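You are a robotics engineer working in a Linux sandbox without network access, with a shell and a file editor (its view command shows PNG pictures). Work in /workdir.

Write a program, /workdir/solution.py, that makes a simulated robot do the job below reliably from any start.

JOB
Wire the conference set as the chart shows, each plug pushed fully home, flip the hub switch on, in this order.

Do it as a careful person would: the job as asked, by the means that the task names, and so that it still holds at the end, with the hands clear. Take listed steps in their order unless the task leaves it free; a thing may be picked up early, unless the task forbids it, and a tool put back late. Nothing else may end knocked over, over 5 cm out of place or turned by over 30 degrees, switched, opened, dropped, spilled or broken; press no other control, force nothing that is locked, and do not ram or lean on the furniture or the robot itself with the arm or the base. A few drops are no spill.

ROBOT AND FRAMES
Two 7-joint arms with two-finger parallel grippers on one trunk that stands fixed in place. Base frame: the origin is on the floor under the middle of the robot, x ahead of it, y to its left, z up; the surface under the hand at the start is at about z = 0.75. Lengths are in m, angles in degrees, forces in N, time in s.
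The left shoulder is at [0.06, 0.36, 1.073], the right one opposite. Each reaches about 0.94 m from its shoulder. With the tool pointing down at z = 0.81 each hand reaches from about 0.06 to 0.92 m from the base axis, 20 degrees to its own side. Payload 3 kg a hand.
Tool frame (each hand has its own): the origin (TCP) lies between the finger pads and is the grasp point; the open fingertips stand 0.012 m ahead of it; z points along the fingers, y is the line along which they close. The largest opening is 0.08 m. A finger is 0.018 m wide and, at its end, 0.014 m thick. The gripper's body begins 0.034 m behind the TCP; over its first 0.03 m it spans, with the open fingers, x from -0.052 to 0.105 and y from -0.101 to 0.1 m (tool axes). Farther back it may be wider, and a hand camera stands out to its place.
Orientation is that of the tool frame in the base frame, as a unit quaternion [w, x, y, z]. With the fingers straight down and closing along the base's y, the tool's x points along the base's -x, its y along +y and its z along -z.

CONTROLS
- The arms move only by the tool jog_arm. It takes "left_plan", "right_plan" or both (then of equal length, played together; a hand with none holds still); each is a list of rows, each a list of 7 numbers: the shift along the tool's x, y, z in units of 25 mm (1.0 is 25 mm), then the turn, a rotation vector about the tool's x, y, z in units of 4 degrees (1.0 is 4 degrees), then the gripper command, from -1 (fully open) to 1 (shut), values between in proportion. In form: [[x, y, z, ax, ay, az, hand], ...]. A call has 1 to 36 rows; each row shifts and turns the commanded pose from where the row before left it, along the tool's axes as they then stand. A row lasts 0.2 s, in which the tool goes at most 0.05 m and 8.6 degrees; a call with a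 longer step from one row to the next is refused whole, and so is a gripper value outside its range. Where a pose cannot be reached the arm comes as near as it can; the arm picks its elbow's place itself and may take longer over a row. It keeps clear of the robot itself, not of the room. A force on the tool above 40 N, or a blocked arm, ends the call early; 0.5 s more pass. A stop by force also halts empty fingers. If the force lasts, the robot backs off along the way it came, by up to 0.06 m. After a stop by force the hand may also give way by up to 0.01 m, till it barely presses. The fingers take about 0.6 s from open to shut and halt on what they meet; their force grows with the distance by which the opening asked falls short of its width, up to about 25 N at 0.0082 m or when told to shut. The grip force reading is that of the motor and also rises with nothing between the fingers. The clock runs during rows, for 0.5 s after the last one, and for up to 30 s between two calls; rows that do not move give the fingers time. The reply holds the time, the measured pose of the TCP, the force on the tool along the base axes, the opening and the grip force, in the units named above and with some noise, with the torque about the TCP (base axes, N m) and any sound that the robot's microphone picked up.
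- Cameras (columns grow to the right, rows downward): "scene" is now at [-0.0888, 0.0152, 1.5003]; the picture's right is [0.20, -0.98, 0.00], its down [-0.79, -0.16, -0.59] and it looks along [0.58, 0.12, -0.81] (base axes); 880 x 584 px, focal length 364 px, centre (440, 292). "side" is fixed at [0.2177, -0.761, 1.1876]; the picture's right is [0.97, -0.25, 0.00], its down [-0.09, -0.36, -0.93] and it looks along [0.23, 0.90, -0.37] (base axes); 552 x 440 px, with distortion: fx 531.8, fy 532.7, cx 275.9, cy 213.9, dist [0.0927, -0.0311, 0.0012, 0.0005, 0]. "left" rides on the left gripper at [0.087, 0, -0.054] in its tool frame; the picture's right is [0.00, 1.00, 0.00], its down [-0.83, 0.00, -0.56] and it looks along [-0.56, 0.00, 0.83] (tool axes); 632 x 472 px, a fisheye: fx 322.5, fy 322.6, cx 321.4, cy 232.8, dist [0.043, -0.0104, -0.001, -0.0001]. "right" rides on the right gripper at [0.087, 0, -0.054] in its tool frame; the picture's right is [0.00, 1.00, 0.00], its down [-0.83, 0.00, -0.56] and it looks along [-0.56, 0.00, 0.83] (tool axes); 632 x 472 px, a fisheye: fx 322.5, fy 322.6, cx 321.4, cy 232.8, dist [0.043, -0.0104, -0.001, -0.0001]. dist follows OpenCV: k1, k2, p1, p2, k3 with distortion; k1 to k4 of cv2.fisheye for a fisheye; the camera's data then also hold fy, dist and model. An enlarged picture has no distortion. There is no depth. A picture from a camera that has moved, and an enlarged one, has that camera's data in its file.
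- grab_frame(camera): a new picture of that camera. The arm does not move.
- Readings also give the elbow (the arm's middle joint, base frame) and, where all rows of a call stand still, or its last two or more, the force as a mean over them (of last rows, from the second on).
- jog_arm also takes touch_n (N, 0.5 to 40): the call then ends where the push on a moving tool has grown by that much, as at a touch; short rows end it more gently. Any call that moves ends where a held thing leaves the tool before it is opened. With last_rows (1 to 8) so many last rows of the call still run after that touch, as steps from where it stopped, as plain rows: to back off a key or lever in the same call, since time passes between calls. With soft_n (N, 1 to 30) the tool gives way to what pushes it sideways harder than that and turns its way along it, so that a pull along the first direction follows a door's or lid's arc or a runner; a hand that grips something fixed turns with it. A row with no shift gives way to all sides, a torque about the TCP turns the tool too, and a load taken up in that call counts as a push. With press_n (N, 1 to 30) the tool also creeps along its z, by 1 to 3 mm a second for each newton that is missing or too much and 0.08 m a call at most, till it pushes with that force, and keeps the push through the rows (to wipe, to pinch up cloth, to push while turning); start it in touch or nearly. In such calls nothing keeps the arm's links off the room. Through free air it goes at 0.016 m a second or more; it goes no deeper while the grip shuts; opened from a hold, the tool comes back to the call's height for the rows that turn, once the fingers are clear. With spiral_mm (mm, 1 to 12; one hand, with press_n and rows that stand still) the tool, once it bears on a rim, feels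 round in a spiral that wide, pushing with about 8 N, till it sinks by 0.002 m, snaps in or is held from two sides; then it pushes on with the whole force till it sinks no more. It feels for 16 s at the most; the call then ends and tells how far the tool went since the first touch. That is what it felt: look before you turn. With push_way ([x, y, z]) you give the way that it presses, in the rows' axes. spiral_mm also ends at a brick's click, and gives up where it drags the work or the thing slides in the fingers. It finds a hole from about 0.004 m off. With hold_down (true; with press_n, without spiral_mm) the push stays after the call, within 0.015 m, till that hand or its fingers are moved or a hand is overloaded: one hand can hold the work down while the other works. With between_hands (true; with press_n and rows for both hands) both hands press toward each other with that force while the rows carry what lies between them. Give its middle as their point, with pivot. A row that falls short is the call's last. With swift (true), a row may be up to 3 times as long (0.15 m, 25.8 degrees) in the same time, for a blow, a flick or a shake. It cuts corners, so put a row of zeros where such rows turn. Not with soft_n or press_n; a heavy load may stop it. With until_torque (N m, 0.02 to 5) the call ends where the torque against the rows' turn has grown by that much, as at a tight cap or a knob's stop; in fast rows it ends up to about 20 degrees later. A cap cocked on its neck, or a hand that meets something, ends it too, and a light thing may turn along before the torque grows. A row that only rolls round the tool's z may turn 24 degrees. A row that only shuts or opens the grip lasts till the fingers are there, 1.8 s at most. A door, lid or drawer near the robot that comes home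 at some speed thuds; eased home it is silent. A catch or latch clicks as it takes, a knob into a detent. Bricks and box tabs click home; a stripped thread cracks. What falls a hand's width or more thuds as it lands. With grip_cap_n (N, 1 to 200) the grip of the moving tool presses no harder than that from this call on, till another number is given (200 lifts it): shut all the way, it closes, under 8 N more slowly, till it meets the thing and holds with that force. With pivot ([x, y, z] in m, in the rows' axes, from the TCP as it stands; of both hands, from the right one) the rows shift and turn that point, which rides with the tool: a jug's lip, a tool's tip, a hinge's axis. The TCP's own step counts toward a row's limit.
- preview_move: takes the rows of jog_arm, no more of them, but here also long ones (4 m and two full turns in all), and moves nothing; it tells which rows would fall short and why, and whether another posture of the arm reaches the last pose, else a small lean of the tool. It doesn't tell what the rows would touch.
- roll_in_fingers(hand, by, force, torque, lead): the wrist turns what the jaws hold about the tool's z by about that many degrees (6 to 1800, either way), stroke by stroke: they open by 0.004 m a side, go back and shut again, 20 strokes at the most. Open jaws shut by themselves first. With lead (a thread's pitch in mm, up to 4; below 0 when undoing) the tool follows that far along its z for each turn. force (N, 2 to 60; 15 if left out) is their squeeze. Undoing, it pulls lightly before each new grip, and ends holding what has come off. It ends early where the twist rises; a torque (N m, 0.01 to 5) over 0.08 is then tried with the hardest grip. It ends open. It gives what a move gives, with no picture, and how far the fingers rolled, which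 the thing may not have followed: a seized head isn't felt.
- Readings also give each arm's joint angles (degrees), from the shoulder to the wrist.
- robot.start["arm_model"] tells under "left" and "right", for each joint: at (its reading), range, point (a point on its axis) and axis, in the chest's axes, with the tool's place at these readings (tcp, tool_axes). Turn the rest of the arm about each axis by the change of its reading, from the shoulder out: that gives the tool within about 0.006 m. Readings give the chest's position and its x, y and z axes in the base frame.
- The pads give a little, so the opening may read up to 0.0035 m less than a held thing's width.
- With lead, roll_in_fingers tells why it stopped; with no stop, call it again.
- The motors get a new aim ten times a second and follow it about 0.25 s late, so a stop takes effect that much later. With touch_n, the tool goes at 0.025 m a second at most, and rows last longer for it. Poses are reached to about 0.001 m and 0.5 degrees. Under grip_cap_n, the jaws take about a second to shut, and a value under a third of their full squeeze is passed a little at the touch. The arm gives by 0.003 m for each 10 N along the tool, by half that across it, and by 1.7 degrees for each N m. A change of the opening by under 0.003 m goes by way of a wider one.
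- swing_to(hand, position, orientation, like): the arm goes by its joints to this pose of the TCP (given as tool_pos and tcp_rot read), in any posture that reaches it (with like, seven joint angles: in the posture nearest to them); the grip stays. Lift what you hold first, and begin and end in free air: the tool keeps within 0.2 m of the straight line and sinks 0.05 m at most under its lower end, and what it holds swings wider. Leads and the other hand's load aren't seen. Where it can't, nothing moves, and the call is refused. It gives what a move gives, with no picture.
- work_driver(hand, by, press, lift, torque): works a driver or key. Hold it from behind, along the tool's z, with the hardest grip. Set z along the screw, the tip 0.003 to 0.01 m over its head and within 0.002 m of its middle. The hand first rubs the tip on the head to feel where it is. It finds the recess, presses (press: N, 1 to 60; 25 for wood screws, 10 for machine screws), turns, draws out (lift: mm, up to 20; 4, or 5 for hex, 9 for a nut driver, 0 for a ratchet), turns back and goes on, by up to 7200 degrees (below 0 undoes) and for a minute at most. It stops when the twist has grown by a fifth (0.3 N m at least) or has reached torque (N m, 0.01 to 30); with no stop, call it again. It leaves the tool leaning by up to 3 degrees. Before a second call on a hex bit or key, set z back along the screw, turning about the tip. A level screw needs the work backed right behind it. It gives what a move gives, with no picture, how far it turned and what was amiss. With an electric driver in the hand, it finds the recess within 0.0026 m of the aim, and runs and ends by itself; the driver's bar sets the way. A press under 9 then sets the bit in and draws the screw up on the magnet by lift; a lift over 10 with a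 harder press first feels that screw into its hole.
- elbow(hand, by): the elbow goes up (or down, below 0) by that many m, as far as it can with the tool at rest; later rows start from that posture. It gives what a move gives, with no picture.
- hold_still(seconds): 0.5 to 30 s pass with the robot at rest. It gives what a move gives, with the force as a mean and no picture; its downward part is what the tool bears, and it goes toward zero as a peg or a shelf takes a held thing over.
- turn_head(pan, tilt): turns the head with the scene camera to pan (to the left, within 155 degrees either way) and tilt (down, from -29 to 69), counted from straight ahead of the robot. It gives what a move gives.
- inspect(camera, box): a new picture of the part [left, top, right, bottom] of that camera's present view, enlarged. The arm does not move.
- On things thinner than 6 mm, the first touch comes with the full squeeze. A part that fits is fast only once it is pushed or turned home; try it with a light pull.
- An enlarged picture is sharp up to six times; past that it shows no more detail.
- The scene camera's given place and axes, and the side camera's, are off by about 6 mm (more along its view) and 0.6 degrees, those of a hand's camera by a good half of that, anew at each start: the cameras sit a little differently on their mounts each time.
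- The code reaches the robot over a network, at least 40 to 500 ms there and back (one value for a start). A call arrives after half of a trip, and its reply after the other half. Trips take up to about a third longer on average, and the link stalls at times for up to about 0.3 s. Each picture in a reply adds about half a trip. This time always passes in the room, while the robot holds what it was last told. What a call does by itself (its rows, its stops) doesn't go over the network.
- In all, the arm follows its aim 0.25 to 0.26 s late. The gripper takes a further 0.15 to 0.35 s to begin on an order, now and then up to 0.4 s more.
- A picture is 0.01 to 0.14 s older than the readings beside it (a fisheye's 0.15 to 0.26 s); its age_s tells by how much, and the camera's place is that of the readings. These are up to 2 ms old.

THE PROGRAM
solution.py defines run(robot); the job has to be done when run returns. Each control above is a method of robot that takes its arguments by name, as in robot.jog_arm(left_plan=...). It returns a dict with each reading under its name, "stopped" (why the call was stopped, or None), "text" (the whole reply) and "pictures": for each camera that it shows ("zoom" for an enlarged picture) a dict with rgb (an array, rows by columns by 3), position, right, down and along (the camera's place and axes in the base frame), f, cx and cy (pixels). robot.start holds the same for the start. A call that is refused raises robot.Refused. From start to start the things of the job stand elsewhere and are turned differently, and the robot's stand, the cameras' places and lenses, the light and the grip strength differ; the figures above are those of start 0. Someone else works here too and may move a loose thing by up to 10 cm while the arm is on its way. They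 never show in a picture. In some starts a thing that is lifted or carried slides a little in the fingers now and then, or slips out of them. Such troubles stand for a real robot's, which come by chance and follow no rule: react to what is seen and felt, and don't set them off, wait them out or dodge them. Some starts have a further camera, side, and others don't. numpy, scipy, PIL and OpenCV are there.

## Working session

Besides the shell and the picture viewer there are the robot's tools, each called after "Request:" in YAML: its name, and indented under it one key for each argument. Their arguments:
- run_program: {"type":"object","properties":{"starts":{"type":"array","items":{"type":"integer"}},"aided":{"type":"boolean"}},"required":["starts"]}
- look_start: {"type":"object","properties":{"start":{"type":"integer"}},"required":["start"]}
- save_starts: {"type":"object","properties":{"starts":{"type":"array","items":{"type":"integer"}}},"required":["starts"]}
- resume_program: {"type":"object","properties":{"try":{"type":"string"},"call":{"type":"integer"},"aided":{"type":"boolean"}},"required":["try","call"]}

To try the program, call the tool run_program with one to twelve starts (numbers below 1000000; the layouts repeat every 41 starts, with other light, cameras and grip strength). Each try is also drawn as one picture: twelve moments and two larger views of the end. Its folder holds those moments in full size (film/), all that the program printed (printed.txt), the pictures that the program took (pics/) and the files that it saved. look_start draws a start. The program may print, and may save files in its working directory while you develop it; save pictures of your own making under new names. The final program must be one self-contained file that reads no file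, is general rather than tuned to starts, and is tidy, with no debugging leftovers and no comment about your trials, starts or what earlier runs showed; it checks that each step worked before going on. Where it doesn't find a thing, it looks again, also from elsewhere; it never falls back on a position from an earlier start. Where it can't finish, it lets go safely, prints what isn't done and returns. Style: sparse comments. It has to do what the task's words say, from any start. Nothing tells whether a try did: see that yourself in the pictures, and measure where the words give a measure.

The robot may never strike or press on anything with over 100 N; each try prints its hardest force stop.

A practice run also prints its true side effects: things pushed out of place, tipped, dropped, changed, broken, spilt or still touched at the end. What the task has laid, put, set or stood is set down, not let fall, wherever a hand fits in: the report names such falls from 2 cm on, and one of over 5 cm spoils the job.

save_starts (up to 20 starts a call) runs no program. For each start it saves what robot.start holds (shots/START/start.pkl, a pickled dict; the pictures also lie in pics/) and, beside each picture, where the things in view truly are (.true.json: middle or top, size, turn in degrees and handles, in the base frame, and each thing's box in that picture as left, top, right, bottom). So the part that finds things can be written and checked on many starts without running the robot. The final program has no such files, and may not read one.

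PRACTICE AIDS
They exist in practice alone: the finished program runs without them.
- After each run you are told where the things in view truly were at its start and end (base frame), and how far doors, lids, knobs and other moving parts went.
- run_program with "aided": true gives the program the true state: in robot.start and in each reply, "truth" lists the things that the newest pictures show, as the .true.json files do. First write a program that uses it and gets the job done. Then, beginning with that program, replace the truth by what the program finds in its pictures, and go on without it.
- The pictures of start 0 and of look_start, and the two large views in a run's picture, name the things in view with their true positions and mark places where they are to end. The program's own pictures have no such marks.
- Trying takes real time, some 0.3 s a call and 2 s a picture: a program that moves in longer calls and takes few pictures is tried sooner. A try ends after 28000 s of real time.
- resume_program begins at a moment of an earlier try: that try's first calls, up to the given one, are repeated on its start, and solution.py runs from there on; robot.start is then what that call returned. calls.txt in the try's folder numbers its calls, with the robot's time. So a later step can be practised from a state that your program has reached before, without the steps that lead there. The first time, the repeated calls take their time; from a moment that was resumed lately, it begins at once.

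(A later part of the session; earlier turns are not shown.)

View /workdir/v/a1.png

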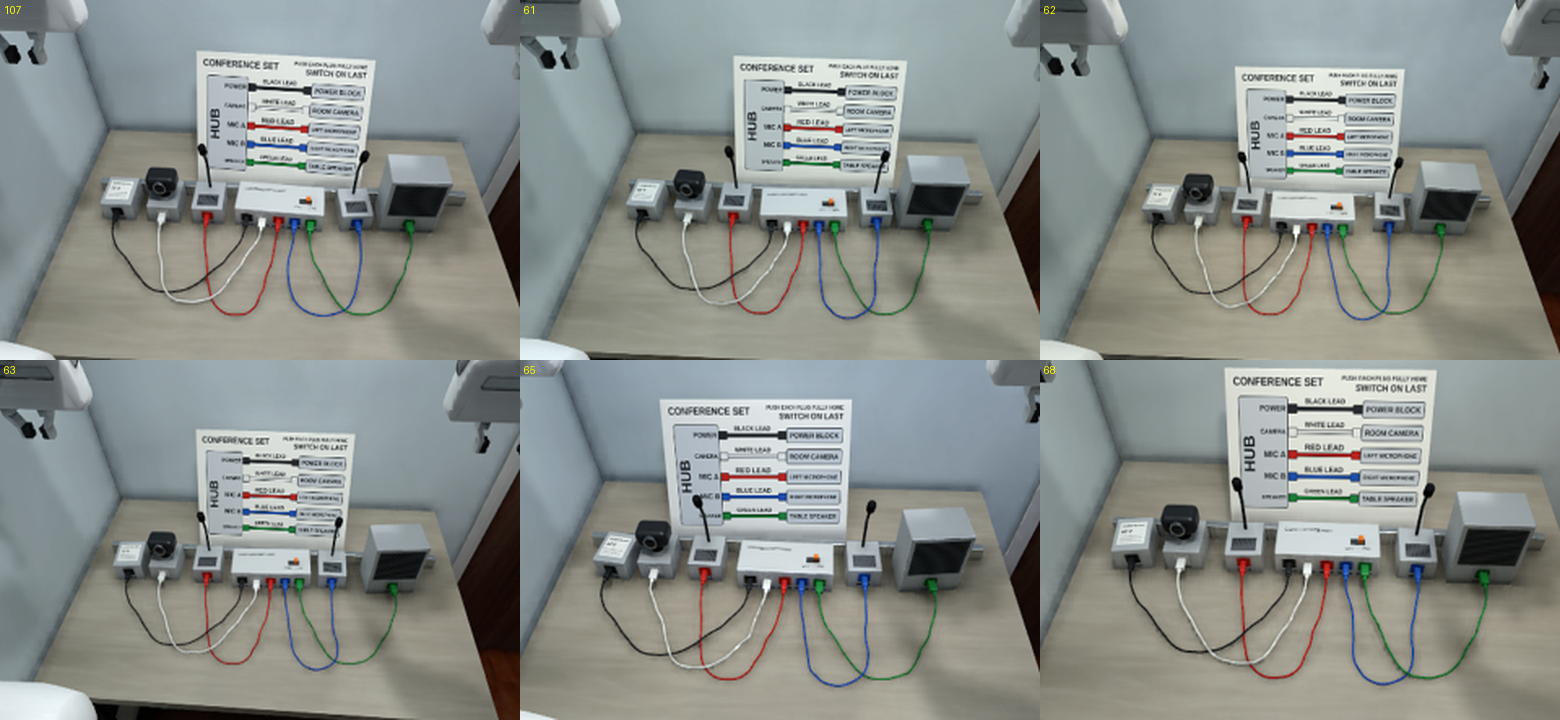

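View /workdir/v/b1.png

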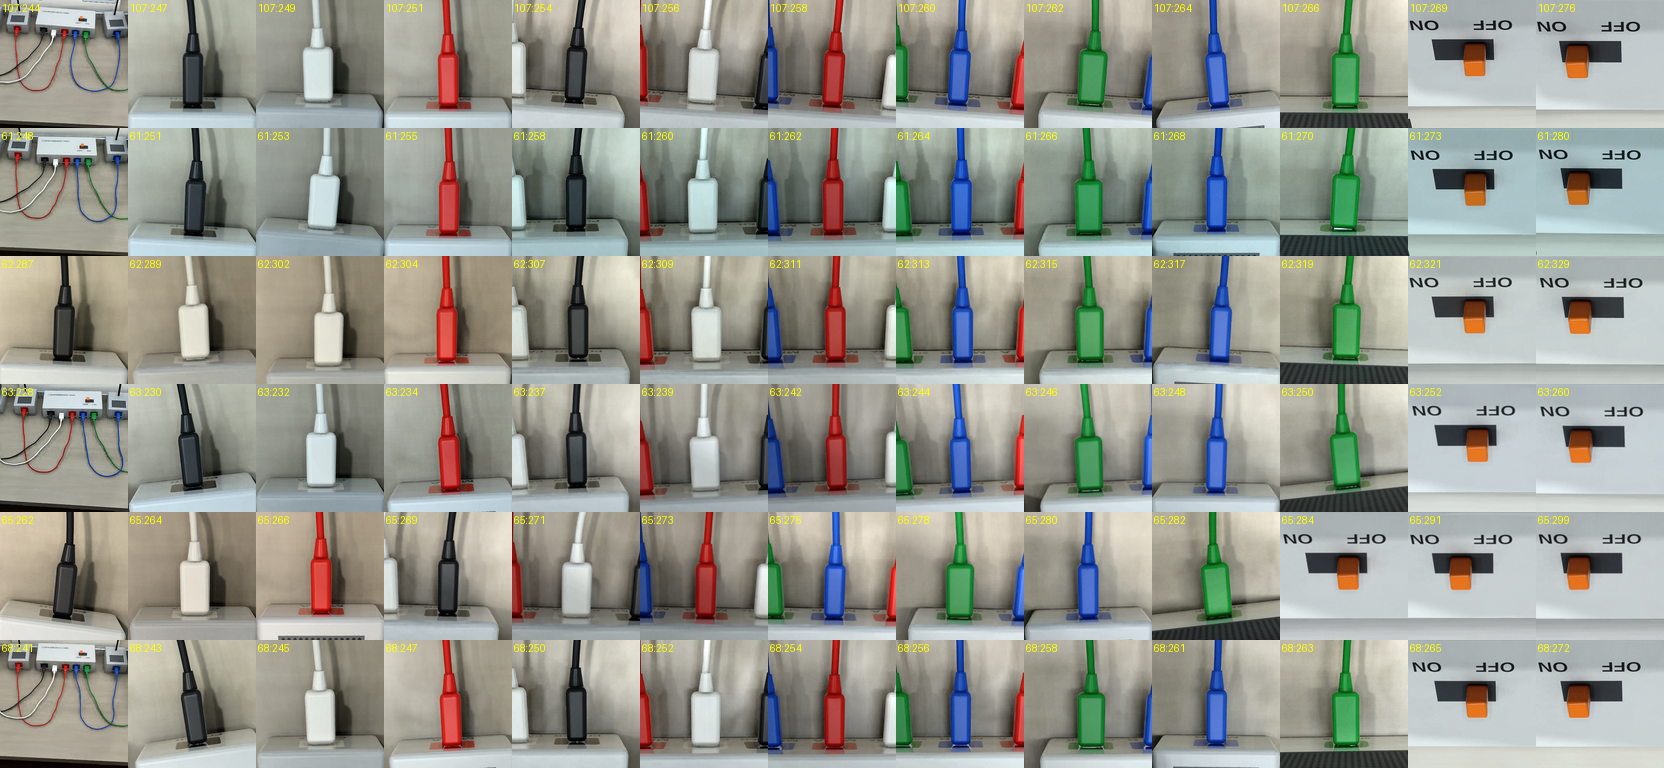

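View /workdir/v/a2.png

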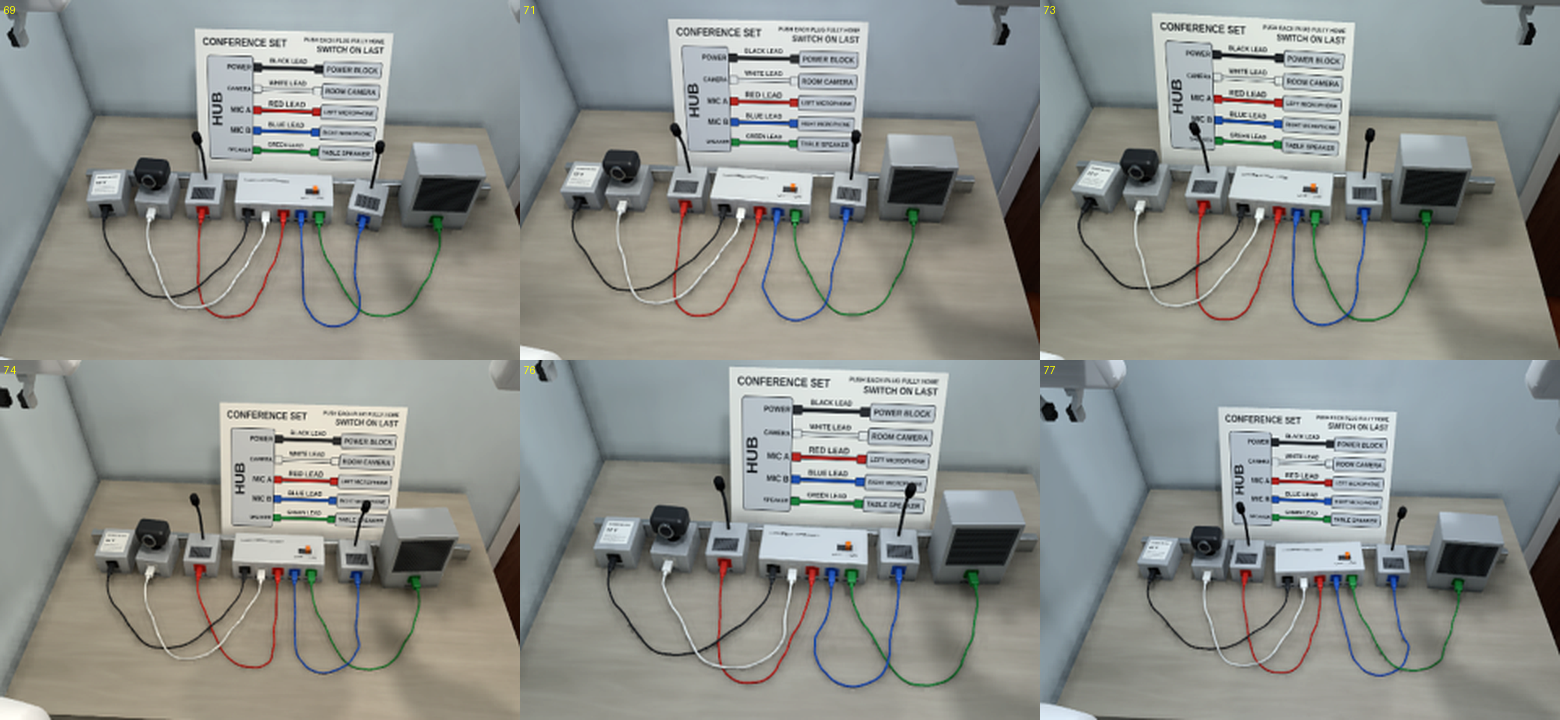

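View /workdir/v/b2.png

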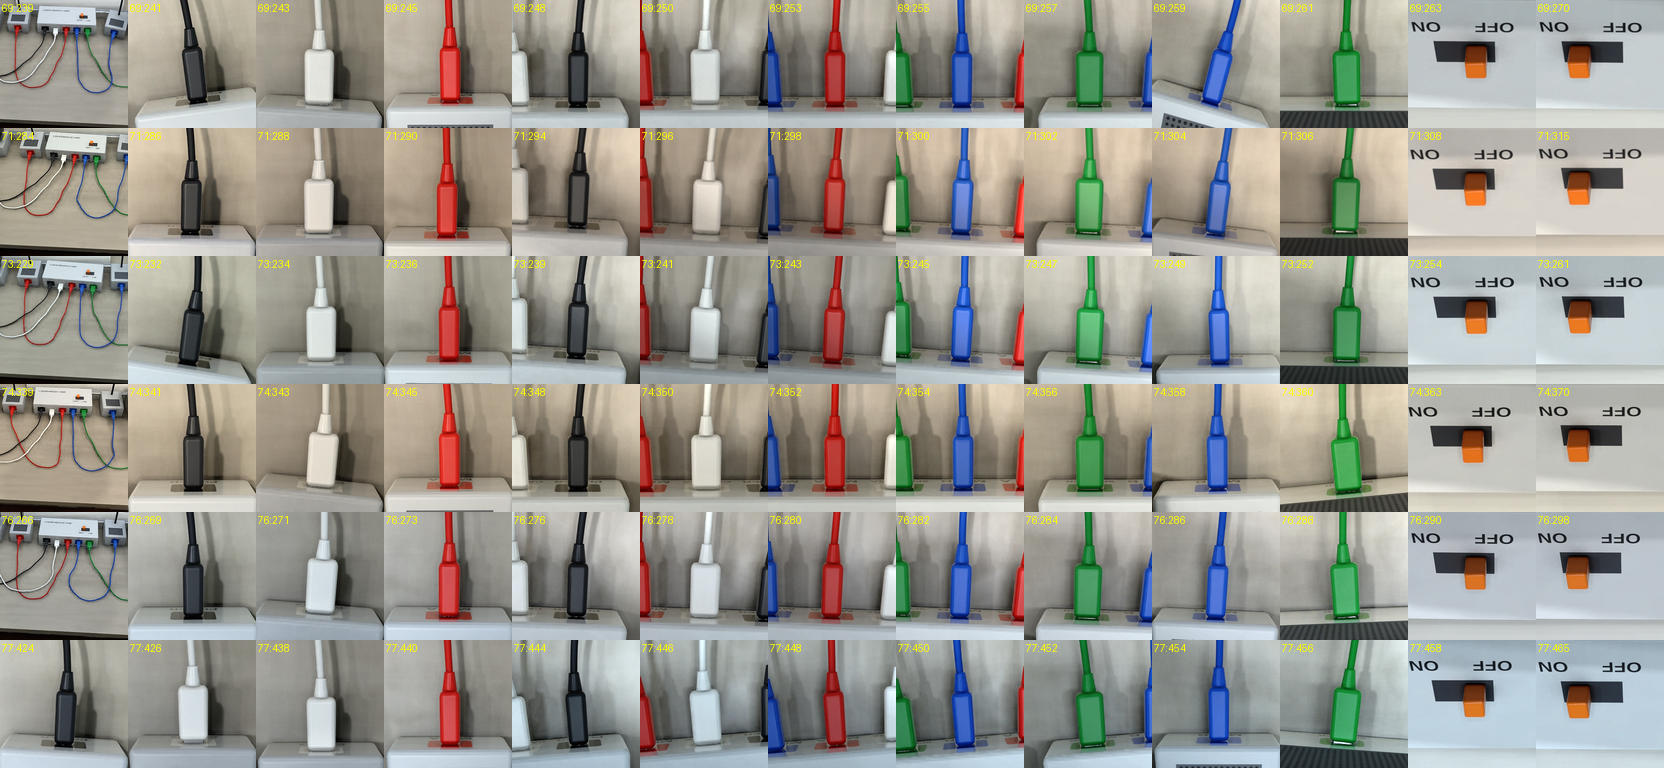

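```bash
cd /workdir && python - <<'E'
from PIL import Image, ImageDraw
import glob, numpy as np
items=[(61,270),(107,266),(62,319),(63,250),(68,263),(68,258),(63,246),(65,282)]
T=400
M=Image.new('RGB',(T*4,T*2))
for k,(s,n) in enumerate(items):
    f=glob.glob(f'runs/057_start{s}/pics/{n}_zoom.png')[0]
    im=Image.open(f).convert('RGB'); w,h=im.size; m=min(w,h)*.17
    c=im.crop((int(w/2-m),int(h/2-m*0.7),int(w/2+m),int(h/2+m*1.3))).resize((T,T),Image.LANCZOS)
    a=np.asarray(c).astype(float); a=np.clip(a*min(3,230/np.percentile(a,99)),0,255)
    c=Image.fromarray(a.astype('uint8')); ImageDraw.Draw(c).text((2,2),f'{s}:{n}',fill=(255,255,0))
    M.paste(c,(T*(k%4),T*(k//4)))
M.save('v/c.png')
E
```

```text
(no output)
```

View /workdir/v/c.png

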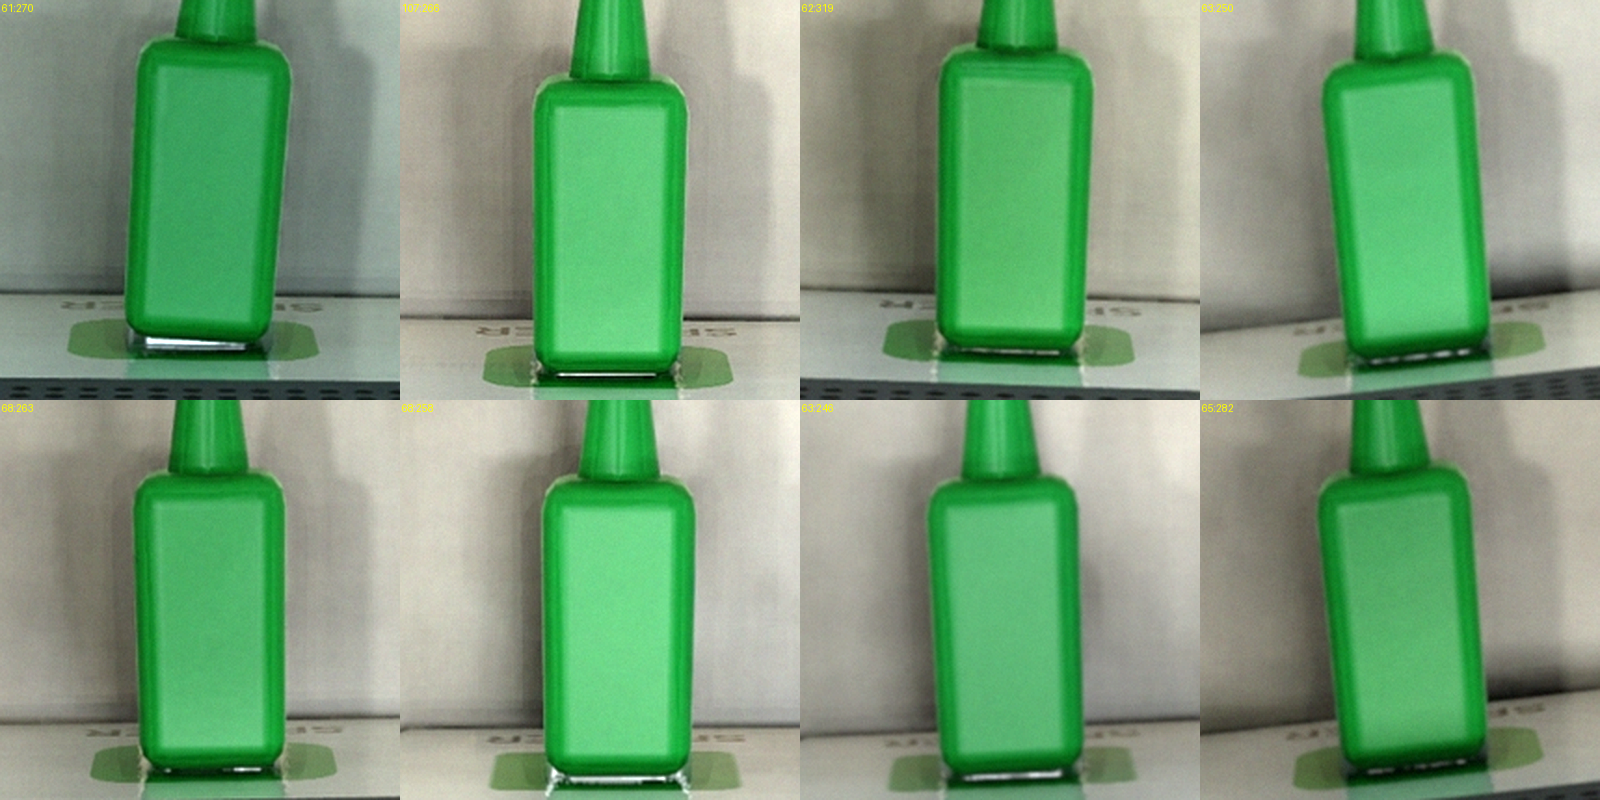

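```bash
cd /workdir && ls runs/057_start77; head -5 runs/057_start77/calls.txt; cat fin4.py; for s in 107 61 62 63 65 68 69 71 73 74 76 77; do echo $s $(grep -c -i -E "stop|slip|left the" runs/057_start$s/calls.txt); done
```

```text
calls.txt
film
film.png
pics
printed.txt
solution.py
1 1.8 s swing_to
2 3.5 s jog_arm
3 3.6 s inspect
4 5.3 s swing_to
5 6.8 s jog_arm
import sys,glob
from PIL import Image, ImageDraw
import numpy as np
run=sys.argv[1]; a,b=int(sys.argv[2]),int(sys.argv[3])
fs=[f for f in sorted(glob.glob(f'runs/{run}/pics/*zoom.png')) if a<=int(f[-12:-9])<=b]
H=int(sys.argv[4]) if len(sys.argv)>4 else 230
ims=[]
for f in fs:
    im=Image.open(f).convert('RGB'); w,h=im.size
    c=im.resize((int(w*H/h),H),Image.LANCZOS)
    x=np.asarray(c).astype(float); x=np.clip(x*min(3,230/np.percentile(x,99)),0,255)
    c=Image.fromarray(x.astype('uint8')); ImageDraw.Draw(c).text((2,2),f[-12:-9],fill=(255,255,0)); ims.append(c)
pos=[];x=y=0
for c in ims:
    if x+c.width>1600: x=0;y+=H
    pos.append((x,y));x+=c.width
M=Image.new('RGB',(1600,y+H))
for c,p in zip(ims,pos): M.paste(c,p)
M.save('v/a.png')
107 0
61 0
62 0
63 0
65 0
68 0
69 0
71 0
73 0
74 0
76 0
77 0
```

```bash
cd /workdir && python fin4.py 057_start77 8 423 150
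```

```text
(no output)
```

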